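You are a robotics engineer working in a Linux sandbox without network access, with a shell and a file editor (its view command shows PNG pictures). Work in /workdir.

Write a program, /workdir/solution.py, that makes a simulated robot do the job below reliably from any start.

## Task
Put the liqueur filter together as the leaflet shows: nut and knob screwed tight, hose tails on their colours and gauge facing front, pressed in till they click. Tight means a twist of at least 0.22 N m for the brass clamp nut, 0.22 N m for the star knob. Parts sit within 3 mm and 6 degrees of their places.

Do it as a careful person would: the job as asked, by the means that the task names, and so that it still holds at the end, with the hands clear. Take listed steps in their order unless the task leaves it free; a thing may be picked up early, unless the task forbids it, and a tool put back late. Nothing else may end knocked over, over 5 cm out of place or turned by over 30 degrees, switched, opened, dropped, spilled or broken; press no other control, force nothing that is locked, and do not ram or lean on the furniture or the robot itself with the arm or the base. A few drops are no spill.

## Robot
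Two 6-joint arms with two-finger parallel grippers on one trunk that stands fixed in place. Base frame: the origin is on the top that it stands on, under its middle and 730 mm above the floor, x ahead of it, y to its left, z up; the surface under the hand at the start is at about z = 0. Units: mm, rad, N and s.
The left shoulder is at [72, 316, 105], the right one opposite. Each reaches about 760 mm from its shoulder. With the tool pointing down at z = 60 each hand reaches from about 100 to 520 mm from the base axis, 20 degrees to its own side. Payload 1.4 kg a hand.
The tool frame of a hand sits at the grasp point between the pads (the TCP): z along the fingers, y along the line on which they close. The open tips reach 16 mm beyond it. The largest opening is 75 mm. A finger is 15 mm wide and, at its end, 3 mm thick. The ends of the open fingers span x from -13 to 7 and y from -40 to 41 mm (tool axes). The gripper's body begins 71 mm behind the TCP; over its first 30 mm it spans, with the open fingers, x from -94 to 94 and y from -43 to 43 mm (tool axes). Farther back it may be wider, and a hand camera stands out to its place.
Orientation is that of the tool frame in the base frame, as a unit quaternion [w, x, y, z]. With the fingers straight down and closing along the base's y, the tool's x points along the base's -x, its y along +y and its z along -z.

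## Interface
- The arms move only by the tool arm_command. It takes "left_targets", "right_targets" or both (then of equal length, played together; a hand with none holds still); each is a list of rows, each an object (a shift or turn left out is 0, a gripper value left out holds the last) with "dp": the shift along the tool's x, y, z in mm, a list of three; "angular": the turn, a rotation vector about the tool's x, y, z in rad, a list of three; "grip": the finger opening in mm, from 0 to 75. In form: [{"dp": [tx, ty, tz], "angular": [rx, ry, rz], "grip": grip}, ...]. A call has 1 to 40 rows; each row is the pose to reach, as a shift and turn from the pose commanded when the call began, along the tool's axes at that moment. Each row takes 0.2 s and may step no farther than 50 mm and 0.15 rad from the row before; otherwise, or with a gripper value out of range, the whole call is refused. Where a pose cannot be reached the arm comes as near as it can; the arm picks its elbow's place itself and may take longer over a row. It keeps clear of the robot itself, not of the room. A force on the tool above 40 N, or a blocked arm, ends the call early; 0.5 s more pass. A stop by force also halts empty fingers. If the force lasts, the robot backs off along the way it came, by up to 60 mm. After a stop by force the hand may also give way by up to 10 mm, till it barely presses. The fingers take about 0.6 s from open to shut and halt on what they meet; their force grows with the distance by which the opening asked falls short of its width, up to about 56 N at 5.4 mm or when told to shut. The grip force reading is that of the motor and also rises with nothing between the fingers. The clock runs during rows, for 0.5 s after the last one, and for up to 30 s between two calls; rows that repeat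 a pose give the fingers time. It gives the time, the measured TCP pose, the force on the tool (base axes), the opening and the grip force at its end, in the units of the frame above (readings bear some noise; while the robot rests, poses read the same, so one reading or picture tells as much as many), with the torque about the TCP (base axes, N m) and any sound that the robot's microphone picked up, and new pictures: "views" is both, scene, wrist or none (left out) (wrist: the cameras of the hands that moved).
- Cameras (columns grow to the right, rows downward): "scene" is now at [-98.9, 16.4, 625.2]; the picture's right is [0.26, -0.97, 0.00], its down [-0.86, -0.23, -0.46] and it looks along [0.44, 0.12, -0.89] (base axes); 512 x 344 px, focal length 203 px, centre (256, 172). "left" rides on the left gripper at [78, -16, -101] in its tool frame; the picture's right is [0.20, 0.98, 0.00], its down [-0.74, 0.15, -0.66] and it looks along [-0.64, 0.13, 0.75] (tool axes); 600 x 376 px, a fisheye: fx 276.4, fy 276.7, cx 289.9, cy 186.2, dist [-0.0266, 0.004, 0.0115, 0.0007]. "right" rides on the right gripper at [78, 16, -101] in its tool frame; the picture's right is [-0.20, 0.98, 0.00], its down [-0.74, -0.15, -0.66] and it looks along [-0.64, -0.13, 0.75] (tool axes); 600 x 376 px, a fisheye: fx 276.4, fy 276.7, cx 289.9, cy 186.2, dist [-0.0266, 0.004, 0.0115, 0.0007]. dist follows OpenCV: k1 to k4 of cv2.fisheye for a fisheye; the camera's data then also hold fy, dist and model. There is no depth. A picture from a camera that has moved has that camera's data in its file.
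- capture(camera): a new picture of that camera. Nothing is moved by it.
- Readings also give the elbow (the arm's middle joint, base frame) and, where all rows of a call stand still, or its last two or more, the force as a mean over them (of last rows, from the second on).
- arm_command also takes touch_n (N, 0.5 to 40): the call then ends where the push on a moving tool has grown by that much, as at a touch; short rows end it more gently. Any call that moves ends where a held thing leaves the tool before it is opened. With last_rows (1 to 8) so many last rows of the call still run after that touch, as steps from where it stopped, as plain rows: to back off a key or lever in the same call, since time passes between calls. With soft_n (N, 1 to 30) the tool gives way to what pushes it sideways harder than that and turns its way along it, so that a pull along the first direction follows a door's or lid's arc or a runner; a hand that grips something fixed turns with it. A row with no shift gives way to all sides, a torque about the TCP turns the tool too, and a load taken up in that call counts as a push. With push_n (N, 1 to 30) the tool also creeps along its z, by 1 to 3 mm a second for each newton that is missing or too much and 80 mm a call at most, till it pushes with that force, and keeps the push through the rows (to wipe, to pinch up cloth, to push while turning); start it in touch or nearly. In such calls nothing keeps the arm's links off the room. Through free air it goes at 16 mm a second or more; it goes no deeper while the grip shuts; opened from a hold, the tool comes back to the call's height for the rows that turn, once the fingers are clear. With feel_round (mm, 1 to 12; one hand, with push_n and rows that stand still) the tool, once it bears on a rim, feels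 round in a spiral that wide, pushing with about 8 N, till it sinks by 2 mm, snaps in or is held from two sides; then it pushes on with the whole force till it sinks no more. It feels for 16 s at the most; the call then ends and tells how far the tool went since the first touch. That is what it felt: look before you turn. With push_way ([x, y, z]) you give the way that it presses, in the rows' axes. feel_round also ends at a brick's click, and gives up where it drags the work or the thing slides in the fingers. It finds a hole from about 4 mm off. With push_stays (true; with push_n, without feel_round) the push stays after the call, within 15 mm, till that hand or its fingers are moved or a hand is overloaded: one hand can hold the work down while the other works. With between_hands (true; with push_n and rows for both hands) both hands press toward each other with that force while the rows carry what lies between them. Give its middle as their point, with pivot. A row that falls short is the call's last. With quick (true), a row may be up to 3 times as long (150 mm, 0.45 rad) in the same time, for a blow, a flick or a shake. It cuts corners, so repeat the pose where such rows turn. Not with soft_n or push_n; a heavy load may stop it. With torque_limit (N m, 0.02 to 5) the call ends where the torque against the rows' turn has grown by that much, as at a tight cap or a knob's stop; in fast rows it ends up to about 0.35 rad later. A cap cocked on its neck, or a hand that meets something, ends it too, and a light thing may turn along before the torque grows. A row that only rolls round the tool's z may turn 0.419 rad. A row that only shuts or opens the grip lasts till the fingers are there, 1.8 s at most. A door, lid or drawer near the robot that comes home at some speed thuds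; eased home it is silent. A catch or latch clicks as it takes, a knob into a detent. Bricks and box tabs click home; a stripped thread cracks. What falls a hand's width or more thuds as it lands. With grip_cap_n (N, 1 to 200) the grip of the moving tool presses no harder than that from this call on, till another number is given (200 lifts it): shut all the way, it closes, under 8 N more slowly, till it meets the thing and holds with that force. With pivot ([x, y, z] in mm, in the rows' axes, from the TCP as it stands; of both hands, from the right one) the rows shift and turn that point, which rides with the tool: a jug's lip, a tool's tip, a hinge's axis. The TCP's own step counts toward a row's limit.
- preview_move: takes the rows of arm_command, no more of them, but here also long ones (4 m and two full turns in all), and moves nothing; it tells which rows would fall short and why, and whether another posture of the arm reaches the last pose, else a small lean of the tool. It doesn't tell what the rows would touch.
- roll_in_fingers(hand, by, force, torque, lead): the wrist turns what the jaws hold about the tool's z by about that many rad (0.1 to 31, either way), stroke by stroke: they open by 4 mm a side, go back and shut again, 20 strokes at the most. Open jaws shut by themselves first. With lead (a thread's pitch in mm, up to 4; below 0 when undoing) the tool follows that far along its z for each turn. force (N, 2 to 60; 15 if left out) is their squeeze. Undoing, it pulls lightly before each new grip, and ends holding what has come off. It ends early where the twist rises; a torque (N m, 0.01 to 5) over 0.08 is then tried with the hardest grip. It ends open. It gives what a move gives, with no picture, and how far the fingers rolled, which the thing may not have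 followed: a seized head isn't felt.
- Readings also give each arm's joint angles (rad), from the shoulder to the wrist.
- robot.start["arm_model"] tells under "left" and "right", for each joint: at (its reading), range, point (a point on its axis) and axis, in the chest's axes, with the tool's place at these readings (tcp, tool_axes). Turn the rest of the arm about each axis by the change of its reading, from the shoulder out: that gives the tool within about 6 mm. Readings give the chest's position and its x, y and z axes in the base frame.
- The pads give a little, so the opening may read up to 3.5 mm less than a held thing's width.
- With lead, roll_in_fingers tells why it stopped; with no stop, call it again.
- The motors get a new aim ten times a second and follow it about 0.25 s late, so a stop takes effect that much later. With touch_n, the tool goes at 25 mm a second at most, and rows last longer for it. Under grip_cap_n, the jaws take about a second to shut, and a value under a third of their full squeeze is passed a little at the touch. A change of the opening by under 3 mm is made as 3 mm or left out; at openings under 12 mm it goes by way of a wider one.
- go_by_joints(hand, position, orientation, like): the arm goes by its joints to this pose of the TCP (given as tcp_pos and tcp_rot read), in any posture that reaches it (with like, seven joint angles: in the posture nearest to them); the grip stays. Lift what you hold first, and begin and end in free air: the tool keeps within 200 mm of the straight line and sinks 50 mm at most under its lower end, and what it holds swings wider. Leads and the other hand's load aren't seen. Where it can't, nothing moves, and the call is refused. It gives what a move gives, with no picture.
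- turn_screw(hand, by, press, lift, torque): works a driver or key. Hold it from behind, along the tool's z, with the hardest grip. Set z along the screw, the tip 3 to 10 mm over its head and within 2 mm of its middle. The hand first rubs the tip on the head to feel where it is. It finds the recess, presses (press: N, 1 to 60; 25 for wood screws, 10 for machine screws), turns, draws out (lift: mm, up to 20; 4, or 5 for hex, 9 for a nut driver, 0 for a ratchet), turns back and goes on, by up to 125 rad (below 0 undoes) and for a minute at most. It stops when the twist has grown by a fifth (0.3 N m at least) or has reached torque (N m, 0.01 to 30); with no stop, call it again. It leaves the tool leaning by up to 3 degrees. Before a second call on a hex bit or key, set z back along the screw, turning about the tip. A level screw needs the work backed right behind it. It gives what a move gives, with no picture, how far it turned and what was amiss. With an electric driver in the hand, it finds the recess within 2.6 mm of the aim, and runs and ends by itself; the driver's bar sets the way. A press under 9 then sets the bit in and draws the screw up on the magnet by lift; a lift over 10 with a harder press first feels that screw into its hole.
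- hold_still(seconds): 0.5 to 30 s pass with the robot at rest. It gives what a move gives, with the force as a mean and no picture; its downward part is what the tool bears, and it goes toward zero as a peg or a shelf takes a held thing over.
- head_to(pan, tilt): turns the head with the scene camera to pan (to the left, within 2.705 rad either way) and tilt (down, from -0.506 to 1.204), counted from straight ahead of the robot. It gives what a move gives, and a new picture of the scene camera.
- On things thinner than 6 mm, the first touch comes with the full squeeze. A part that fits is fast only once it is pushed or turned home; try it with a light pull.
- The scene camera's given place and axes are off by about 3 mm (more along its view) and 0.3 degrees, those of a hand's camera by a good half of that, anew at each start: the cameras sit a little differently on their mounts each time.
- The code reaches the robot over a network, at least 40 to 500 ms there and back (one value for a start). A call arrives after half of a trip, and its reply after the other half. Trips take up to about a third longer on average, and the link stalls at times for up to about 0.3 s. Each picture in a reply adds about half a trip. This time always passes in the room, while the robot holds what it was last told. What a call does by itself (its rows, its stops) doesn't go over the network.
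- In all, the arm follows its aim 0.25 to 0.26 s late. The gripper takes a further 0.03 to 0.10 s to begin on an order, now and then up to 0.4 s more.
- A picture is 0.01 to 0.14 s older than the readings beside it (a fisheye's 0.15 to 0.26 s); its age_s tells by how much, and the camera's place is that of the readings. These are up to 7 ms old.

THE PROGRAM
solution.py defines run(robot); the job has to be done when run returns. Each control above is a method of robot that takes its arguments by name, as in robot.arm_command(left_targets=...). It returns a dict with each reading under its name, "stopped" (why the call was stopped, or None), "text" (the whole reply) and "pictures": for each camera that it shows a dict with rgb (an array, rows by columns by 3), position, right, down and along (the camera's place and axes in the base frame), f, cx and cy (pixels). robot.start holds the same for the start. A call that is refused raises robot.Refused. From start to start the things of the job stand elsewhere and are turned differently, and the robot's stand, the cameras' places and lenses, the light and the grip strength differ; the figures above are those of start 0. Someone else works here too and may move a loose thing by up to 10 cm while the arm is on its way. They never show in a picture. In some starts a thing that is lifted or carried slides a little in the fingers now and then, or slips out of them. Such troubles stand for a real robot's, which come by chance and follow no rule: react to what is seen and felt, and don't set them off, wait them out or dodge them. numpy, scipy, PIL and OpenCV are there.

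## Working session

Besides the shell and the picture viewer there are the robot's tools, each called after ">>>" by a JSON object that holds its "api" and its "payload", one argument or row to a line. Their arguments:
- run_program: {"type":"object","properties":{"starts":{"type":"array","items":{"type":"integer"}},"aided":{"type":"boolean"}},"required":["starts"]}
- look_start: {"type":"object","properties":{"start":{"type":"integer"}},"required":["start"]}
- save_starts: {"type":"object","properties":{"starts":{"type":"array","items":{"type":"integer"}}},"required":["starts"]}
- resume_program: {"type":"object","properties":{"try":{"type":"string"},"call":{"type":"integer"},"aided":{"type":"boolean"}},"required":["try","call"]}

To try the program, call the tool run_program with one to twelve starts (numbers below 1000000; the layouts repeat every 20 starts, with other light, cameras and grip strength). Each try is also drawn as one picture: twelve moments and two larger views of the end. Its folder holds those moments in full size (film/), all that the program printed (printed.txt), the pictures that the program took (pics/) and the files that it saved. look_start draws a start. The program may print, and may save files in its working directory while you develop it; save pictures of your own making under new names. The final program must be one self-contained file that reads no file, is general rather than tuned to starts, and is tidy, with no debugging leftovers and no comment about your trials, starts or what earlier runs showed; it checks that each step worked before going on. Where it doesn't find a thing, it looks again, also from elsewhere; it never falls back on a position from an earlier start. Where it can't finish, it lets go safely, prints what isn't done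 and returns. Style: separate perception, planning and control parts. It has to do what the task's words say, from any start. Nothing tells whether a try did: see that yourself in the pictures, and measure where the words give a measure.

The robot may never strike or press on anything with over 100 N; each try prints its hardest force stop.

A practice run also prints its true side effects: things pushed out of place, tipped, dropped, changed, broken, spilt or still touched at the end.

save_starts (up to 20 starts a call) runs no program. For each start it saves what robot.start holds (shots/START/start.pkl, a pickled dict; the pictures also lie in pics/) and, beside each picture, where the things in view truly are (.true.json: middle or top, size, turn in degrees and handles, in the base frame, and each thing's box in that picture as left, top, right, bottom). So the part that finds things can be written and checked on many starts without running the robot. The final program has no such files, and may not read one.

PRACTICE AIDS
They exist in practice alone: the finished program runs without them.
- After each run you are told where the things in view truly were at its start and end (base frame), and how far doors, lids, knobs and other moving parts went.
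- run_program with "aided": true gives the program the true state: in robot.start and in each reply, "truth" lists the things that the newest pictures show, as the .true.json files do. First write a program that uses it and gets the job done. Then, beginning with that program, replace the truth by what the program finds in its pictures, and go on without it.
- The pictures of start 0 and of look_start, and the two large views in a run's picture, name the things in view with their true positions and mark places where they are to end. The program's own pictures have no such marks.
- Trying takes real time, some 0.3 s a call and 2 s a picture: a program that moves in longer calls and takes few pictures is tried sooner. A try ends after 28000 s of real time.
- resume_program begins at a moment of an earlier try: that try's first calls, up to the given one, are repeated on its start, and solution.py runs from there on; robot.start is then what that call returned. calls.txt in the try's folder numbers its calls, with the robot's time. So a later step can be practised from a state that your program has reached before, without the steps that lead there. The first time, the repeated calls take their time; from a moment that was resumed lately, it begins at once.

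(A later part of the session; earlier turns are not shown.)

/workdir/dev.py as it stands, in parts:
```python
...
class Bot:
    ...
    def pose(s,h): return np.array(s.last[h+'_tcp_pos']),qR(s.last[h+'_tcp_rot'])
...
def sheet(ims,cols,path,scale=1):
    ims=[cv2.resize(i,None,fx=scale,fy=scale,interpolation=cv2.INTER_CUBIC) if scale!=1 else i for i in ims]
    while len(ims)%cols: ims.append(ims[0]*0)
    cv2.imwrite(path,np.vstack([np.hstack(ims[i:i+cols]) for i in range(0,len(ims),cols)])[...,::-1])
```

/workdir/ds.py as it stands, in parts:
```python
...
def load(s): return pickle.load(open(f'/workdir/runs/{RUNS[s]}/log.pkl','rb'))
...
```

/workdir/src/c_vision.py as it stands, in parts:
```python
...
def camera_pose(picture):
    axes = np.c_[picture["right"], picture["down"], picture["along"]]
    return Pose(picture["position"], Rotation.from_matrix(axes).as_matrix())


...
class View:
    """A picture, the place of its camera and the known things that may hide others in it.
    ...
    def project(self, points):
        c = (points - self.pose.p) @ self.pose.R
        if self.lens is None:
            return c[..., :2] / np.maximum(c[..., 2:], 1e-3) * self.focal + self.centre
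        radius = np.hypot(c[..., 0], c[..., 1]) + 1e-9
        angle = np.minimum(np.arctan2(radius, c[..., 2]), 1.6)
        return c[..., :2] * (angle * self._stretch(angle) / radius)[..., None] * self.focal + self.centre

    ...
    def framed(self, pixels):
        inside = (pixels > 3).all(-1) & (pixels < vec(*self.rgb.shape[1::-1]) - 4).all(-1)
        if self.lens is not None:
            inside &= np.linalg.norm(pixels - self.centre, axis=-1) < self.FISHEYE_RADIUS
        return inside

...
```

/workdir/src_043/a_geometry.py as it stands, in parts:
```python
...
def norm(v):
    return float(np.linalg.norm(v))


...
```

View /workdir/v/a.png

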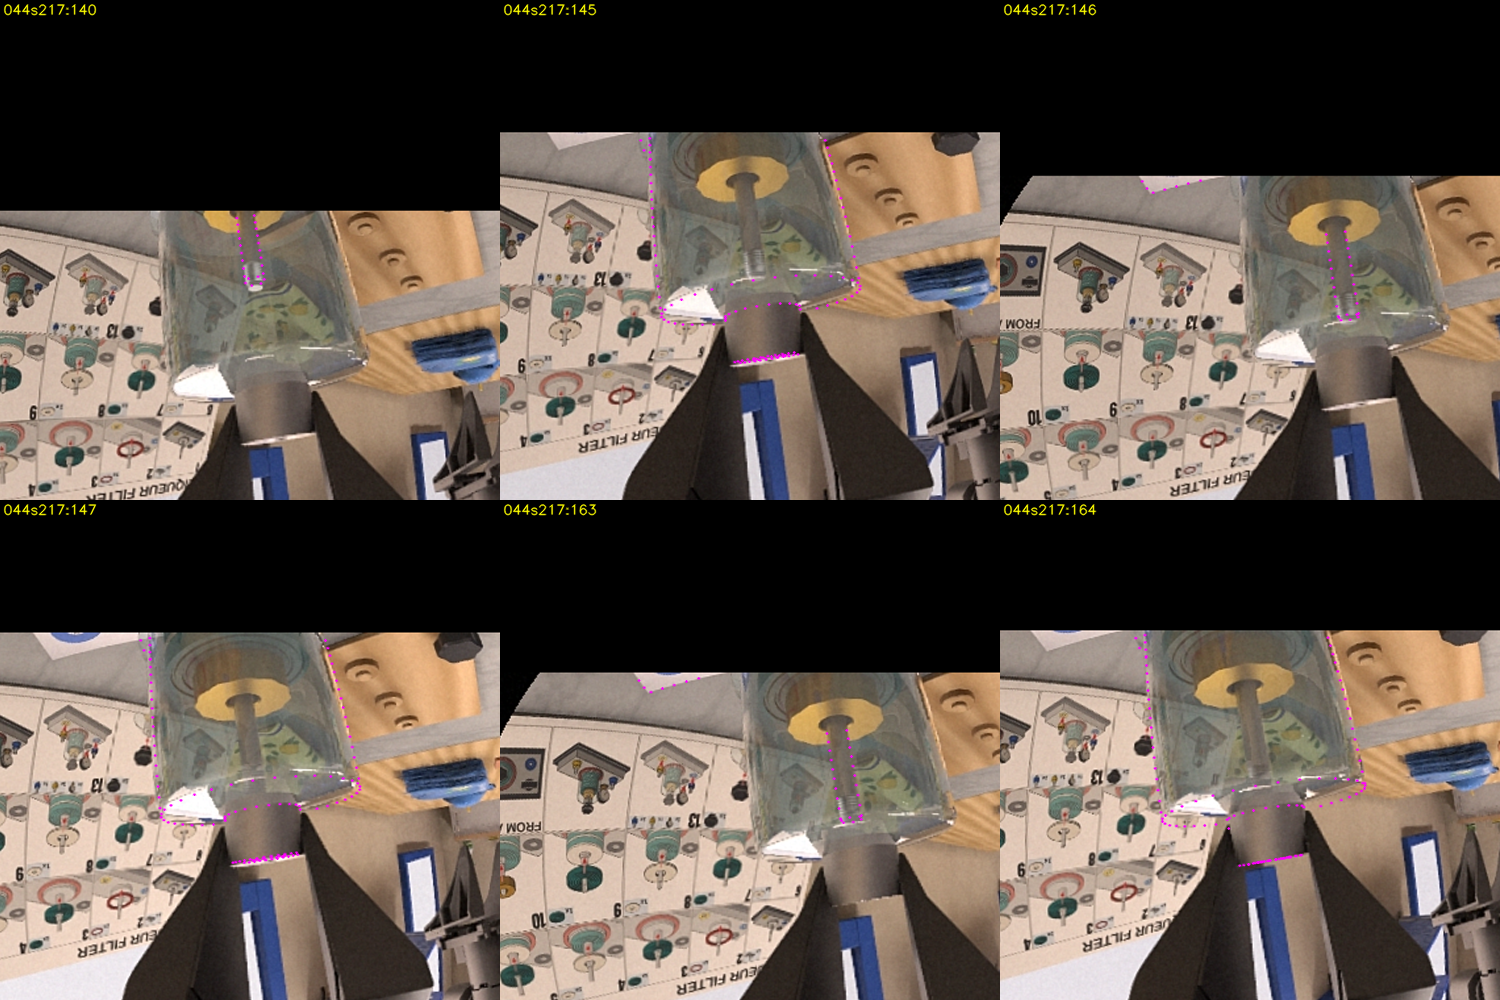

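```bash
cd /workdir && grep -n -B14 -A8 "STOPPED" runs/044_start211/log.txt | head -60 | cut -c1-190; grep -n -B6 -A2 "above\|force" runs/044_start211/trace.txt | head -40 | cut -c1-230
```

```text
85-  214 plan drain disc [390.1 270.6  10.7] left 0.84 (42, 8.5) 75 direct
86-  221 see drain disc 0.89 0.89 1.00 [ 2.1  1.6  1.3  0.   0.1 -0. ] #34
87-  225 see drain disc 0.79 0.82 1.00 [-0.4 -0.3  0.  -0.   0.   0. ] #35
88-  230 at [ 1.9 -0.3 -0.7 -0.  -0.3  0. ]
89-  232 width 56.40 27.10
90-  233 load 0.80 0.85 [ 0.1  0.   0.  -0.1  0.4  0.1] #36
91-  240 load 0.83 0.85 [ 0.2  0.1 -0.4 -0.1  0.2  0.1] #37
92-  240 base 0.73 0.28 233 [ 1.4  0.   1.2 -0.2  0.6  0.4] #38
93-  245 load 0.79 0.85 [-0.3 -0.1  0.4  0.1 -0.1 -0.1] #39
94-  245 base 0.76 0.30 253 [ 0.2 -0.6  0.9 -0.2  0.5  0.1] #40
95-  245 off [-0.7  1.1 -2.   0.3  0.4  0.1]
96-  245    TRUE lined drain disc [ -0.4  -1.9 172. ] tilt 1 yaw 8 [166.0, 177.0]
97-  249 load 0.79 0.85 [-0.   0.   0.1  0.  -0.  -0. ] #41
98-  249 down 95.90 -0.23 0.00 [-0.2, -0.8, -0.2]
99:  266 STOPPED stopped in row 11 (left hand): the force on the tool passed its limit at 61 N (the readings are from after the stop); the commanded pose is now the me
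100-  268 load 0.63 0.85 [ 1.3 -0.1 -3.1  0.2  7.2 -0.9] #42
101-  268 down 3.15 6.66 7.27 [-0.1, 0.8, 0.3]
102-  272    TRUE let go drain disc [ 0.2  1.  57. ] tilt 0 yaw 1 [52.0, 62.0]
103-  272 base 0.75 0.71 562 [-1.1  1.4  2.4 -0.4  0.5 -0.2] #43
104-  272 seated 0.89 0.75 1.00 [-0.7  0.9  0.3 -0.2  0.1  0.2] #44
105-  272 STEP 4 stack filter pad 1 t=271.6
106-  272 plan filter pad [327.7 370.2  16.5] left 0.73 (35, 3) 75 direct
107-  279 see filter pad 0.87 0.86 1.00 [1.2 0.9 1.2 0.1 0.1 0. ] #45
--
138-  363 load 0.82 0.85 [ 0.1  0.1 -0.  -0.1  0.1  0. ] #63
139-  363 down 81.90 -0.52 0.11 [0.4, -0.7, 0.4]
140-  381 load 0.64 0.86 [ 0.1  0.  -0.1 -0.1 -0.1  0. ] #64
141-  381 down 6.05 -0.19 0.13 [-0.6, 0.9, -0.9]
142-  385    TRUE let go drain disc [ 1.  -0.2 71. ] tilt 0 yaw 23 [66.0, 76.0]
143-  385 base 0.77 0.63 515 [-0.1  0.1  2.1 -0.4  0.6 -0. ] #65
144-  385 seated 0.89 0.73 1.00 [ 0.  -0.6  0.2 -0.1  0.1 -0. ] #66
145-  385 STEP 6 stack filter pad 2 t=384.7
146-  385 plan filter pad [315.3 281.5  15.9] left 0.33 (28, 3) 75 direct
147-  391 see filter pad 0.89 0.90 1.00 [ 0.8  0.   1.7 -0.   0.1 -0. ] #67
148-  396 see filter pad 0.87 0.86 1.00 [ 1.  -0.3  0.   0.   0.  -0. ] #68
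149-  401 at [0.2 0.3 0.4 0.  0.  0.1]
150-  403 width 57.10 6.50
151-  405 load 0.75 0.87 [ 0.1  0.  -0.2 -0.1  0.4  0.1] #69
152:  409 STOPPED stopped in row 13 (left hand): the held thing left the tool; the commanded pose is now the measured one
153-  409 HEARD thud
154-  410 short stopped in row 13 (left hand): the held thing left the tool; the commanded pose is now the measured one []
155-  410 TROUBLE stack filter pad 2 the left arm was stopped on its way
156-  416 located 0.80 [243.2 -39.    0.1] 13.10
157-  427 base 0.73 0.63 524 [-1.8  0.9  0.5 -0.2  0.5  0.3] #70
158-  427 seated 0.02 0.63 0.71 [-0.3 -1.8 -1.4 -0.5  0.   0.5] #71
159-  427 base 0.81 0.63 527 [ 1.2  1.1  2.2  0.2  1.  -0.3] #72
160-  427 seated -0.05 0.73 0.69 [-3.4 -0.6 -1.4 -0.3  0.7  0.9] #73
161-  427 hanging [((0.0), ([-7.1, -6.9, 95.4])), ((0.0), ([ -4.6,  -6.5, 102.4])), ((0.0), ([-14.5,  -1.9,  95. ])), ((0.0), ([ -5.6,   0.3, 100.6]))] #74 #75
162-  435 found filter pad []
163:  488 STOPPED stopped in row 7 (right hand): the arm was blocked; the commanded pose is now the measured one
164-  489 short stopped in row 7 (right hand): the arm was blocked; the commanded pose is now the measured one []
165-  489 TROUBLE stack filter pad 2 the right arm was stopped on its way
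166-  496 located 0.80 [243.2 -39.    0.1] 13.08
167-  496 plan filter pad [304.7 193.3  17.8] left 0.33 (28, 3) 75 direct
168-  502 see filter pad 0.90 0.87 1.00 [ 0.6 -1.1 -0.1 -0.   0.1  0. ] #76
169-  510 see filter pad 0.92 0.87 1.00 [-0.3 -0.2  0.2 -0.   0.1  0. ] #77
170-  515 at [-0.7 -0.3 -0.4  0.2  0.   0. ]
171-  518 width 53.00 9.00
--
199-  595 base 0.73 0.40 335 [ 0.5 -0.4  1.6 -0.4  0.7 -0.1] #95
67-66 238.6 arm_ l n13  -> p[219.2   0.3 200.5] w56.4 g27 F[-0.5  2.5 -3.4] T[-0.02, -0.03, 0.01]  
68-67 240.4 arm_ l n6  -> p[242.7 -35.8 192.5] w56.4 g27 F[-1.4  1.  -1.5] T[0.02, -0.02, 0.04]  
69-68 244.6 arm_ l n17  -> p[243.5 -37.7 182.3] w56.4 g26 F[-0.1  0.9 -0.9] T[0.02, -0.01, -0.06]  
70-69 249.3 arm_ l n19  -> p[244.9 -38.8 162. ] w56.4 g26 F[-0.2 -0.8 -0.2] T[0.02, 0.0, 0.01]  
71-70 255.0 arm_ l n25  -> p[244.7 -40.1 125.5] w56.4 g26 F[-1.5  2.7  2. ] T[-0.02, -0.01, -0.01]  
72-71 263.7 arm_ l n40  -> p[244.2 -38.2 107.6] w56.4 g26 F[-1.8  2.4  0.2] T[0.04, 0.03, 0.02]  
73:72 266.5 arm_ l n23  -> p[244.3 -39.   74.9] w55.4 g26 F[-0.5  0.8 -0.4] T[-0.05, -0.03, -0.04] stopped in row 11 (left hand): the force on the tool passed its limit at 61 N (the readings are from after the stop); the commanded
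74-73 267.4 go_b l n0  -> p[244.  -39.1  75. ] w55.4 g26 F[ 0.2 -0.3  0.1] T[-0.04, 0.01, -0.01]  {'stops so far': '1, the hardest at 61 N'}
75-74 268.2 arm_ l n1 {'grip_cap_n': 30.0} -> p[243.9 -39.1  74.9] w55.4 g26 F[-0.1  0.8  0.3] T[0.0, -0.01, 0.01]  {'stops so far': '1, the hardest at 61 N'}
```

```bash
cd /workdir && sed -n '/STEP 1 /,/STEP 2 /p' runs/044_start212/log.txt | cut -c1-190; for d in runs/04[34]_start*; do grep -h " down " $d/log.txt | awk '{ if ($5>4 || $6>4) print FILENAME, $0}' | cut -c1-90 | sed "s|^|$(basename $d) |"; done
```

```text
   70 STEP 1 draw the base near t=70.5
   70 spot [291.8 101.    0. ] -77.30 [ 30. -10.   0.] 2.45
  106 base 0.67 0.86 695 [ 0.5 -1.4  1.  -0.2  0.2  0.1] #18
  116 STOPPED stopped in row 4 (left hand): the force on the tool passed its limit at 40 N (the readings are from after the stop); the commanded pose is now the mea
  126 located 0.75 [293.8 104.7   0.1] -77.25
  126 spot [293.8 104.7   0. ] -77.25 [ 30. -10.   0.] 2.66
  133 base 0.67 0.85 689 [ 0.4 -5.8  0.9 -0.2  0.2  0.3] #19
  147 STOPPED stopped in row 6 (left hand): the force on the tool passed its limit at 40 N (the readings are from after the stop); the commanded pose is now the mea
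  158 located 0.77 [311.1  97.4   0. ] -75.69
  158 spot [311.1  97.4   0. ] -75.69 [10.  0.  0.] 0.42
  158 STEP 2 lay in the seal t=157.8
043_start201 -   243 down 20 0.40 0.09 [-0.6, 0.4, 0.4]
043_start201 -   247 down 19.20 0.40 0.02 [-0.2, -0.3, 0.0]
043_start201 -   310 down 95.90 0.78 0.15 [0.2, -0.6, -0.6]
043_start201 -   329 down 12.61 0.93 0.59 [-1.3, 0.2, 0.7]
043_start201 -   366 down 85.90 -1.45 0.08 [0.4, 0.3, 0.1]
043_start201 -   385 down 9.32 -1.10 11.08 [-0.4, 0.7, 0.2]
043_start201 -   424 down 81.90 -0.81 0.03 [-0.1, 1.0, -1.3]
043_start201 -   442 down 3.03 1.32 0.65 [0.6, 0.9, 0.6]
043_start201 -   488 down 71.90 1.08 0.05 [-0.6, 0.8, 0.6]
043_start201 -   506 down 0.00 0.34 0.03 [0.4, -0.8, -0.4]
043_start201 -   570 down 67.90 -2.03 1.02 [-1.6, 0.7, -1.2]
043_start201 -   588 down 0.00 1.72 0.12 [-0.2, 1.0, 1.3]
043_start201 -   627 down 57.90 0.80 0.19 [0.2, -0.5, -0.2]
043_start201 -   644 down 0.00 3.12 0.54 [0.4, -1.1, 2.8]
043_start201 -   698 down 53.90 0.39 0.14 [-0.7, -1.3, 0.4]
043_start201 -   715 down 0.00 0.96 0.79 [1.1, -0.4, 1.7]
043_start201 -   756 down 33.90 -0.70 0.15 [-0.4, 1.2, -2.9]
043_start201 -   760 down 0.00 2.50 0.16 [0.0, 0.3, 2.4]
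043_start202 -   227 down 20 0.80 0.08 [-1.6, -0.8, -1.5]
043_start202 -   231 down 12.80 0.98 0.14 [-1.1, -0.8, -0.3]
043_start202 -   322 down 95.90 0.63 0.11 [0.1, -0.2, -0.7]
043_start202 -   341 down 12.61 0.80 0.29 [-0.5, -0.7, 0.1]
043_start202 -   381 down 85.90 0.50 0.14 [-0.9, -0.6, 0.7]
043_start202 -   399 down 3.11 1.71 0.13 [-3.0, -1.4, 1.8]
043_start202 -   507 down 81.90 1.36 0.06 [0.6, -1.2, 0.3]
043_start202 -   526 down 0.00 1.81 0.70 [0.0, -1.6, -0.4]
043_start202 -   569 down 71.90 0.84 0.10 [-0.2, -0.8, -0.8]
043_start202 -   587 down 0.00 2.50 0.24 [-0.8, -0.5, 0.6]
043_start202 -   688 down 67.90 -1.06 0.13 [-2.5, 3.9, -2.1]
043_start202 -   706 down 0.00 17.47 2.05 [-0.3, 1.5, 2.4]
043_start202 -   746 down 57.90 0.36 0.10 [0.3, -0.2, 0.6]
043_start202 -   763 down 0.00 2.39 2.01 [0.2, -0.7, 1.3]
043_start202 -   997 down 53.90 0.26 0.07 [-1.3, -1.4, -1.0]
043_start202 -  1014 down 0.00 1.26 0.21 [1.8, 0.1, -0.6]
043_start202 -  1051 down 33.90 -0.33 0.11 [-1.0, -1.0, -1.9]
043_start202 -  1056 down 0.00 1.15 0.19 [-1.0, 0.6, 0.0]
043_start203 -   169 down 20 -2.65 0.19 [0.5, -1.1, 0.1]
043_start203 -   172 down 19.20 -0.76 0.10 [-0.9, -2.6, -1.1]
043_start203 -   246 down 95.90 0.89 0.06 [0.3, 0.3, 0.6]
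043_start203 -   265 down 3.15 1.88 0.05 [0.4, -0.5, -0.3]
043_start203 -   302 down 85.90 -0.48 0.27 [-0.5, -0.5, 0.2]
043_start203 -   320 down 6.22 9.14 0.00 [-1.9, 0.0, 2.1]
043_start203 -   356 down 81.90 -0.38 0.30 [-0.7, 0.0, -1.0]
043_start203 -   375 down 3.03 1.57 0.22 [-0.6, -0.1, -0.4]
043_start203 -   411 down 71.90 1.19 0.08 [0.6, 0.0, 0.9]
043_start203 -   430 down 0.00 3.42 0.12 [-2.6, 1.1, 1.4]
043_start203 -   467 down 67.90 0.06 0.30 [0.9, -0.3, 0.1]
043_start203 -   485 down 0.00 0.64 0.36 [-1.3, 0.5, -1.3]
043_start203 -   524 down 57.90 -0.61 0.23 [0.4, -0.8, 0.4]
043_start203 -   541 down 0.00 0.15 0.14 [-0.5, 0.5, -0.5]
043_start203 -   582 down 53.90 -0.02 0.27 [-1.2, 0.1, -1.0]
043_start203 -   600 down 0.00 0.34 0.15 [0.0, -0.3, -0.8]
043_start203 -   641 down 33.90 -0.02 0.19 [0.3, -0.5, -1.5]
043_start203 -   646 down 0.00 0.92 0.20 [-0.5, -0.6, -0.6]
043_start206 -   140 down 20 -0.73 0.15 [0.8, 0.2, -0.8]
043_start206 -   144 down 16.00 -0.53 0.02 [0.0, 0.2, 0.6]
043_start206 -   183 down 95.90 -0.63 0.34 [-0.8, 0.6, -0.7]
043_start206 -   202 down 0.00 1.56 0.36 [0.7, 0.8, 1.0]
043_start206 -   239 down 85.90 -0.66 0.05 [-0.7, 0.1, -0.2]
043_start206 -   257 down 6.22 0.32 0.70 [1.4, -1.2, -0.1]
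043_start206 -   296 down 81.90 0.54 0.25 [-1.0, 0.7, -0.9]
043_start206 -   314 down 3.03 0.34 0.40 [0.6, -0.7, 0.1]
043_start206 -   350 down 71.90 0.33 0.23 [-1.8, 1.5, -0.6]
043_start206 -   368 down 0.00 3.26 0.10 [0.3, -0.1, 1.8]
043_start206 -   406 down 67.90 -0.39 0.15 [0.4, 0.0, 0.2]
043_start206 -   424 down 0.00 -0.83 0.25 [0.0, 0.6, 0.1]
043_start206 -   457 down 57.90 0.58 0.19 [-0.1, 0.4, 0.5]
043_start206 -   475 down 0.00 4.16 0.41 [0.3, 0.4, 1.5]
043_start206 -   513 down 53.90 0.61 0.20 [1.2, 0.3, 0.2]
043_start206 -   531 down 0.00 0.48 0.10 [0.8, -1.8, -0.6]
043_start206 -   570 down 33.90 0.01 0.06 [-0.2, -1.1, 0.0]
043_start206 -   575 down 0.00 1.12 0.16 [0.2, -1.2, -0.6]
043_start206 -   950 down 20 -0.85 0.42 [-0.2, 1.2, -2.7]
043_start206 -   954 down 0.00 0.87 0.41 [-2.3, 0.6, -0.8]
043_start208 -   206 down 20 -1.13 0.15 [1.2, 1.3, -0.3]
043_start208 -   210 down 16.00 1.42 0.05 [-0.3, -0.3, -0.8]
043_start208 -   255 down 95.90 -3.06 0.24 [-2.0, 3.3, -0.9]
043_start208 -   274 down 3.15 2.57 0.80 [0.8, 2.0, 1.0]
043_start208 -   318 down 85.90 -0.26 0.16 [0.2, 0.5, 0.0]
043_start208 -   337 down 3.11 3.62 0.19 [-1.5, -0.1, 1.3]
043_start208 -   372 down 81.90 0.38 0.01 [0.5, 0.7, -0.1]
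043_start208 -   391 down 0.00 3.07 0.19 [-1.6, -0.5, -0.2]
043_start208 -   431 down 71.90 -0.60 0.05 [0.3, -0.4, -0.7]
043_start208 -   450 down 0.00 5.12 0.14 [-1.1, -1.2, 3.6]
043_start208 -   523 down 67.90 2.78 0.07 [2.2, -4.8, 1.6]
043_start208 -   541 down 0.00 0.31 0.40 [-0.7, 1.2, -1.8]
043_start208 -   592 down 57.90 -0.09 0.09 [0.1, 0.3, 0.7]
043_start208 -   610 down 0.00 1.89 0.40 [-0.4, 0.5, 0.7]
043_start208 -   664 down 53.90 -2.58 0.09 [0.0, 0.3, -0.9]
043_start208 -   681 down 0.00 -0.72 0.06 [0.5, -0.5, 1.3]
043_start208 -   731 down 33.90 0.22 0.02 [0.6, -0.2, -2.3]
043_start208 -   736 down 0.00 2.42 0.15 [-0.6, -1.0, -0.9]
043_start208 -  1067 down 20 -0.79 0.10 [0.6, 0.0, -1.5]
043_start208 -  1072 down 0.00 1.75 0.28 [0.0, 0.6, -1.8]
043_start210 -   207 down 20 -0.39 0.07 [-0.5, 0.1, -0.2]
043_start210 -   211 down 16.00 0.78 0.07 [0.6, -0.5, 0.7]
043_start210 -   252 down 95.90 -0.10 0.16 [0.6, -0.7, -0.2]
043_start210 -   272 down 0.00 7.32 0.23 [0.4, 0.0, 1.2]
043_start210 -   464 down 85.90 0.91 0.10 [0.9, 0.1, -0.7]
043_start210 -   483 down 6.22 1.59 0.20 [0.2, 0.9, -0.1]
043_start210 -   518 down 81.90 0.12 0.04 [0.7, 1.0, 0.0]
043_start210 -   536 down 6.05 1.55 0.24 [0.5, -0.8, 0.1]
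043_start210 -   580 down 71.90 -0.96 0.12 [1.2, 1.7, 1.5]
043_start210 -   599 down 0.00 3.80 0.05 [0.0, -0.4, 2.1]
043_start210 -   638 down 67.90 0.22 0.12 [0.7, -1.0, 1.3]
043_start210 -   656 down 0.00 1.43 0.51 [-0.5, 0.5, -0.5]
044_start211 -   207 down 20 0.03 0.10 [-0.4, -0.9, -0.1]
044_start211 -   210 down 16.00 -0.29 0.05 [-0.8, -0.5, -0.2]
044_start211 -   249 down 95.90 -0.23 0.00 [-0.2, -0.8, -0.2]
044_start211 -   268 down 3.15 6.66 7.27 [-0.1, 0.8, 0.3]
044_start211 -   310 down 85.90 -1.00 0.17 [0.4, -0.3, 0.7]
044_start211 -   328 down 9.32 0.40 0.32 [-0.6, 0.8, 0.0]
044_start211 -   363 down 81.90 -0.52 0.11 [0.4, -0.7, 0.4]
044_start211 -   381 down 6.05 -0.19 0.13 [-0.6, 0.9, -0.9]
044_start211 -   537 down 71.90 -1.24 0.13 [1.0, -1.3, 0.6]
044_start211 -   555 down 0.00 4.21 0.23 [-0.1, 0.6, 1.4]
044_start211 -   604 down 67.90 1.87 0.11 [-1.0, 2.0, -2.3]
044_start211 -   622 down 0.00 1.85 0.43 [0.3, -0.1, -1.2]
044_start212 -   213 down 20 -1.28 0.63 [-0.8, -0.7, -0.6]
044_start212 -   217 down 16.00 -0.42 0.17 [0.7, -0.2, 0.0]
044_start212 -   258 down 95.90 0.55 0.13 [0.4, -0.3, -0.5]
044_start212 -   277 down 0.00 4.98 0.15 [-0.5, 0.2, 0.3]
044_start212 -   318 down 85.90 0.72 0.11 [-1.0, 0.3, -1.1]
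044_start212 -   337 down 0.00 2.08 0.23 [0.7, -1.2, -1.3]
044_start212 -   371 down 81.90 -0.09 0.08 [-0.4, 1.2, -1.5]
044_start212 -   389 down 3.03 0.95 0.11 [-1.1, 1.5, -0.6]
044_start212 -   430 down 71.90 0.72 0.07 [1.1, -0.2, -0.5]
044_start212 -   448 down 0.00 1.09 0.83 [-0.4, -0.7, 0.6]
044_start212 -   484 down 67.90 0.55 0.61 [-0.9, 0.8, -0.4]
044_start212 -   502 down 0.00 0.31 0.08 [-1.5, 1.0, -0.7]
044_start212 -   538 down 57.90 -0.91 0.06 [1.3, -0.5, -0.3]
044_start212 -   555 down 0.00 1.30 0.78 [-0.8, -0.8, -0.4]
044_start212 -   597 down 53.90 0.03 0.40 [-1.6, 0.8, 0.5]
044_start212 -   614 down 0.00 0.89 0.45 [1.1, 0.1, 0.7]
044_start212 -   656 down 33.90 -0.62 0.14 [0.4, -0.2, -0.6]
044_start212 -   661 down 0.00 1.35 0.22 [0.9, -0.5, -0.3]
044_start212 -   972 down 20 14.77 0.87 [0.4, -1.1, 0.4]
044_start212 -  1016 down 20 15.17 0.66 [-1.3, -2.4, -1.3]
044_start212 -  1060 down 20 1.19 0.31 [0.6, 0.9, -1.1]
044_start212 -  1065 down 0.00 3.65 0.25 [0.1, -0.3, -0.9]
044_start214 -   204 down 20 -0.54 0.27 [0.7, -0.5, -0.3]
044_start214 -   208 down 16.00 -0.87 0.16 [0.6, -0.6, -1.1]
044_start214 -   247 down 95.90 0.60 0.09 [0.9, -2.4, 0.5]
044_start214 -   266 down 0.00 1.18 0.39 [0.7, -0.8, -0.4]
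044_start214 -   316 down 85.90 -1.19 4.35 [0.3, 2.0, -2.0]
044_start214 -   331 down 0.00 10.57 0.00 [-1.1, 1.4, 4.4]
044_start214 -   380 down 81.90 0.36 0.06 [0.3, 0.3, -0.8]
044_start214 -   398 down 3.03 0.78 0.65 [-2.6, 3.7, -0.8]
044_start214 -   441 down 71.90 0.08 0.27 [0.2, -1.0, 1.0]
044_start214 -   459 down 0.00 0.02 0.10 [-0.2, -0.7, 0.5]
044_start214 -   499 down 67.90 -0.50 0.05 [-0.1, 0.1, -0.6]
044_start214 -   517 down 0.00 1.52 0.12 [1.2, -1.5, 0.8]
044_start214 -   556 down 57.90 -1.10 0.03 [0.6, 0.0, -0.9]
044_start214 -   574 down 0.00 10.85 0.00 [-0.7, 1.6, 3.6]
044_start214 -   614 down 53.90 1.79 0.10 [0.1, -1.4, 0.5]
044_start214 -   631 down 0.00 -0.33 0.23 [0.5, -0.6, 1.0]
044_start214 -   676 down 33.90 0.29 0.10 [0.2, 0.3, -1.8]
044_start214 -   681 down 0.00 0.80 0.33 [1.1, -1.4, -2.0]
044_start214 -   978 down 20 -0.42 0.27 [-1.6, -1.2, -3.0]
044_start214 -   983 down 0.00 1.61 0.22 [-1.1, -0.2, -1.4]
044_start215 -   201 down 20 0.79 0.08 [0.0, -1.2, 0.0]
044_start215 -   204 down 16.00 0.67 0.05 [-0.1, 0.2, -0.3]
044_start215 -   240 down 95.90 -0.05 0.10 [0.3, 0.0, -0.5]
044_start215 -   259 down 6.31 1.62 0.32 [-0.1, -1.7, 3.0]
044_start215 -   296 down 85.90 -0.26 0.05 [-1.3, 0.0, 0.0]
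044_start215 -   313 down 6.22 8.56 0.00 [-0.6, -0.8, 3.9]
044_start215 -   362 down 81.90 -0.47 0.29 [-0.5, -0.1, 0.3]
044_start215 -   380 down 0.00 1.63 0.12 [0.6, -0.9, 0.0]
044_start215 -   423 down 71.90 -0.36 0.20 [0.2, 0.5, -0.9]
044_start215 -   436 down 0.00 17.94 27.11 [-1.9, -1.9, 4.9]
044_start215 -   469 down 67.90 0.43 0.13 [0.3, 0.5, 1.0]
044_start215 -   487 down 0.00 0.34 0.27 [0.4, 0.5, 0.1]
044_start215 -   535 down 57.90 -1.48 0.09 [-1.0, 1.1, -0.6]
044_start215 -   552 down 0.00 7.20 4.79 [0.8, 1.2, 3.1]
044_start215 -   607 down 53.90 0.57 0.12 [1.8, -1.0, 0.0]
044_start215 -   624 down 0.00 4.03 0.14 [1.4, -2.3, 0.7]
044_start215 -   669 down 33.90 -0.31 0.21 [0.7, -1.3, -0.8]
044_start215 -   674 down 0.00 1.63 0.34 [-0.3, -1.2, -0.1]
044_start215 -   991 down 20 -0.31 0.13 [-0.4, -0.7, -2.2]
044_start215 -   996 down 0.00 1.26 0.61 [0.4, 0.5, -1.2]
044_start217 -   188 down 20 -2.79 0.08 [-0.4, -0.6, 0.3]
044_start217 -   192 down 16.00 -3.16 0.07 [0.0, 0.0, -0.5]
044_start217 -   235 down 95.90 0.97 0.15 [-0.3, -0.2, -0.7]
044_start217 -   254 down 3.15 1.56 5.36 [-2.6, 1.6, 0.4]
044_start217 -   300 down 85.90 -0.89 0.18 [0.4, 0.3, 1.2]
044_start217 -   319 down 6.22 0.90 8.36 [-0.1, -0.6, 0.5]
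044_start217 -   379 down 81.90 0.33 0.19 [-0.4, -0.2, -1.4]
044_start217 -   398 down 3.03 0.48 0.12 [0.1, 0.9, -0.6]
044_start217 -   447 down 71.90 1.45 0.09 [0.4, -0.1, -0.7]
044_start217 -   466 down 0.00 3.54 0.40 [-0.5, -0.1, 0.9]
044_start217 -   505 down 67.90 -0.02 0.20 [0.7, 0.1, -0.2]
044_start217 -   523 down 0.00 -0.05 0.38 [1.0, 0.0, 0.0]
044_start217 -   562 down 57.90 0.43 0.03 [0.9, -0.8, 0.0]
044_start217 -   580 down 0.00 2.91 1.50 [0.2, 0.2, 1.3]
044_start217 -   638 down 53.90 -1.27 0.13 [0.8, 0.9, -0.7]
044_start217 -   656 down 0.00 2.51 0.11 [0.2, 0.0, 1.3]
044_start217 -   710 down 33.90 -0.70 0.13 [-1.8, 1.3, -2.5]
044_start217 -   715 down 0.00 0.71 0.05 [-0.2, -0.4, -0.6]
044_start217 -  1041 down 20 12.73 0.13 [-2.0, -3.8, 1.5]
044_start217 -  1102 down 20 16.23 0.76 [0.0, -0.8, 2.3]
044_start217 -  1162 down 20 15.02 0.17 [-1.4, 0.0, 1.6]
044_start217 -  1222 down 20 13.94 0.31 [-0.8, -3.1, 0.0]
044_start217 -  1282 down 20 13.89 0.38 [-0.6, -0.4, 2.2]
044_start217 -  1348 down 20 13.29 0.42 [0.1, -0.3, 4.3]
044_start218 -   175 down 22.40 0.12 0.15 [0.4, 0.3, 0.9]
044_start218 -   225 down 95.90 -0.73 0.01 [-0.3, 1.1, -1.0]
044_start218 -   245 down 0.00 0.88 0.13 [0.8, -0.1, 0.0]
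044_start218 -   290 down 85.90 0.71 0.21 [-0.1, -0.2, 1.2]
044_start218 -   309 down 6.22 0.61 27.85 [-1.1, 1.2, 2.2]
044_start218 -   568 down 85.90 -1.39 0.12 [-0.9, 1.2, -0.4]
044_start218 -   588 down 6.22 3.57 0.14 [-0.2, 0.4, 0.5]
044_start218 -   624 down 81.90 0.26 0.10 [1.1, -2.5, 1.3]
044_start218 -   643 down 0.00 4.36 0.16 [-1.3, 0.9, 2.5]
044_start218 -   679 down 71.90 -0.60 0.16 [0.5, -1.8, 1.3]
044_start218 -   697 down 0.00 4.29 0.01 [0.7, 0.1, 1.9]
044_start218 -   735 down 67.90 0.27 0.10 [1.0, -0.8, 0.8]
044_start218 -   753 down 0.00 4.29 0.32 [-0.7, 0.0, 2.1]
```

```bash
cd /workdir && for d in runs/03[5-9]_start* runs/04*_start*; do [ -f $d/log.txt ] && awk -v d=$(basename $d) '/STEP/{s=$4" "$5" "$6" "$7; n++} /left the tool/{printf "%s t=%s %s; ", d, $1, s; c++} END{printf "[%s steps %d]\n", d, n}' $d/log.txt; done | sed 's/_start/s/g' | cut -c1-220
```

```text
[035s9 steps 0]
036s0 t=198 lay in the seal; 036s0 t=494 stack drain disc 2; 036s0 t=494 stack drain disc 2; [036s0 steps 11]
036s13 t=352 stack filter pad 1; 036s13 t=353 stack filter pad 1; [036s13 steps 7]
[036s9 steps 2]
[037s0 steps 11]
037s13 t=623 put on the clamp; 037s13 t=624 put on the clamp; [037s13 steps 16]
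[037s5 steps 16]
037s9 t=695 stack filter pad 2; [037s9 steps 9]
[040s9 steps 0]
[041s9 steps 0]
[042s100 steps 5]
042s104 t=130 draw the base near; [042s104 steps 5]
042s105 t=498 press in the gauge; [042s105 steps 5]
[042s107 steps 5]
[042s116 steps 5]
[042s119 steps 5]
[043s201 steps 13]
[043s202 steps 13]
043s203 t=314 stack filter pad 1; [043s203 steps 13]
[043s206 steps 14]
[043s208 steps 18]
043s210 t=300 stack filter pad 1; 043s210 t=301 stack filter pad 1; [043s210 steps 9]
044s211 t=409 stack filter pad 2; 044s211 t=410 stack filter pad 2; [044s211 steps 9]
[044s212 steps 18]
044s214 t=325 stack filter pad 1; 044s214 t=561 stack filter pad 3; [044s214 steps 18]
044s215 t=307 stack filter pad 1; 044s215 t=431 stack filter pad 2; [044s215 steps 18]
044s217 t=1355 put on the bowl; 044s217 t=1356 put on the bowl; [044s217 steps 13]
[044s218 steps 9]
```

```bash
cd /workdir && python3 - <<'E'
import sys,glob,json,cv2,numpy as np; sys.path.insert(0,'src')
from dev import sheet
import devrun
from devrun import *
def near(run,p,after,n=4):
    out=[]
    for f in sorted(glob.glob(f'runs/{run}/pics/*.png'))[after:]:
        try: J=json.load(open(f[:-4]+'.json'))
        except: continue
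        P=dict(J); P['rgb']=cv2.imread(f)
        if 'f' not in P: print(J.keys()); break
        v=View(P,camera_pose(P)); u=v.project(vec(*p)[None])[0]; d=norm(vec(*p)-v.pose.p)
        if v.framed(u[None])[0] and 60<u[0]<540 and 30<u[1]<260: out.append((d,f,u,P['rgb'],P['f']))
    out.sort(key=lambda o:o[0]); ims=[]
    sc=[o for o in out if 'scene' in o[1]][-1:]
    for d,f,u,rgb,F in [o for o in out if 'scene' not in o[1]][::3][:n]+sc:
        r=F/d*85; k=150/r; M=np.array([[k,0,150-k*u[0]],[0,k,150-k*u[1]]]); im=cv2.warpAffine(rgb,M,(300,300),flags=cv2.INTER_CUBIC); cv2.putText(im,f.split('/')[-1],(3,14),0,.45,(255,0,255),1); ims.append(im[...,::-1].copy())
    return ims
for r in ('044_start217','044_start211'): print(len(glob.glob(f'runs/{r}/pics/*.png')))
a=near('044_start217',(451,-66,39),-40); b=near('044_start211',(196,8,26),-60)
sheet(a+b,5,'v/a.png')
E
```

```text
207
226
```

View /workdir/v/a.png

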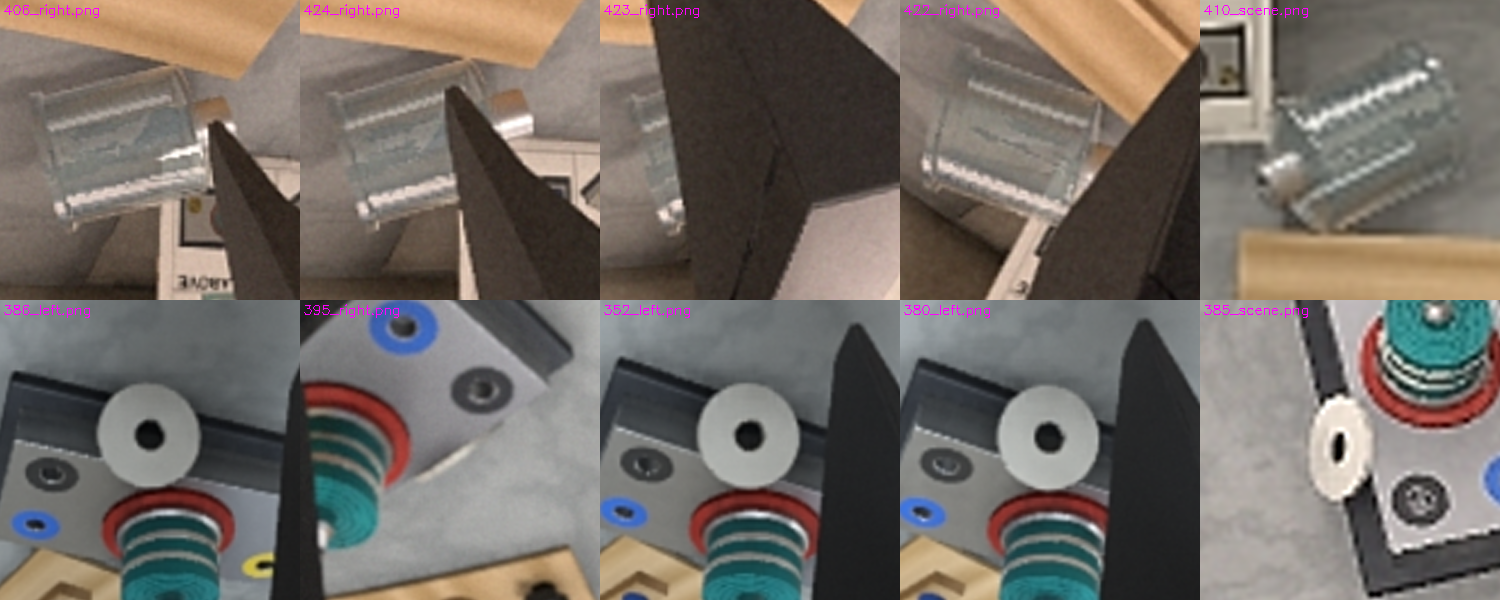

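```bash
cd /workdir && cat cover.py t43.py sub.py | cut -c1-220; python3 - <<'E'
import pickle,numpy as np
T=pickle.load(open('/workdir/truth0.pkl','rb'))
print(type(T), list(T)[:3] if isinstance(T,dict) else len(T))
P=np.array([x['centre'] for k in (T.values() if isinstance(T,dict) else T) for x in k if x['name']!='filter base' and 'centre' in x])
for s in (1,-1):
    Q=P[P[:,1]*s>300]-[60,300*s,0]; a=np.degrees(np.arctan2(Q[:,1]*s,Q[:,0])); i=np.argsort(-a)[:6]; print(s,[(int(a[j]),int(np.hypot(*Q[j,:2]))) for j in i])
E
```

```text
import devrun,sys,glob; from devrun import *
job=restore(None,'runs/043_start210',8); K=pickle.load(open('runs/043_start210/kept.pkl','rb')); P=dict(K[0][2]); P['rgb']=np.zeros((376,600,3),np.uint8)
def views(stations,aside):
    out=[]
    for arm,side in zip(job.arms,(1,-1)):
        for az,(reach,h,pitch,*roll) in stations:
            for lean in (0,3,6,9):
                p=radial_pose(arm,side*(az+aside),reach,h,pitch+lean); p=Pose(p.p,p.R@spin(UP,side*(roll or [0])[0])); q=arm.joints(p)
                if q is not None: break
            if q is None or Space(job.world,arm,other_parked=True).gap(q,75)<20: print('no',arm.hand,az+aside,reach,h,pitch,roll,q is None); continue
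            out.append(arm.view_at(P,q-arm.offset))
    return out
def cover(V):
    G=table_grid(0,20); c=np.zeros(G.shape[:2],int); ring=circle(29,4,12)
    for v in V:
        pts=(G[:,:,None]+ring).reshape(-1,3); sh=v.shows(pts).reshape(*G.shape[:2],-1).mean(-1)
        c+=(sh>.7)&(np.linalg.norm(G-v.pose.p,axis=-1)<480)
    for i in range(G.shape[0]-1,-1,-1): print('%4d '%G[i,0,0]+''.join(('#' if min(norm(G[i,j,:2]-f) for f in ((60,300),(60,-300),(0,0)))<70 else '.' if c[i,j]==0 else str(min(c[i,j],9))) for j in range(G.shape[1]-1,-1,-1
if __name__=='__main__':
    cover(views(Job.INNER+Job.OUTER,14)+views(Job.INNER+Job.OUTER,-14))
import devrun,sys; from devrun import *
T=pickle.load(open('truth0.pkl','rb'))
for r in sys.argv[1:]:
    d='runs/'+r.replace('s','_start'); n=int(r.split('s')[1])%20
    K=pickle.load(open(d+'/kept.pkl','rb')); V=[kept_view(k) for k in K if k[0]==K[0][0]]
    job=restore(None,d,1); w=job.world; w.parts=[]; LOG.clear(); t=time.time()
    job.take_stock(V,KINDS)
    print(r,len(V),'%.0f s'%(time.time()-t))
    for k in KINDS:
        tr=[vec(*x['centre']) for x in T[n] if x['name']==RN[k]]
        es=[round(min(norm(p.middle-c) for c in tr)) for p in w.parts if p.kind is k]
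        rs=sorted([float(l.split(']')[1].split()[1]) for l in LOG if 'rate '+k.name in l],reverse=True)
        print('  ',k.name,es,rs[:k.count+2])
def sub(f,a,b,n=1):
    s=open('/workdir/src/'+f).read(); assert s.count(a)>=1,(f,a); open('/workdir/src/'+f,'w').write(s.replace(a,b,n))
def block(f,start,end,new):
    s=open('/workdir/src/'+f).read(); i=s.index(start); j=s.index(end,i+len(start)); open('/workdir/src/'+f,'w').write(s[:i]+new+s[j:])
<class 'dict'> [0, 1, 2]
1 [(112, 138), (108, 188), (100, 221), (99, 188), (98, 215), (91, 167)]
-1 [(53, 324), (53, 308), (52, 264), (52, 313), (52, 251), (46, 394)]
```

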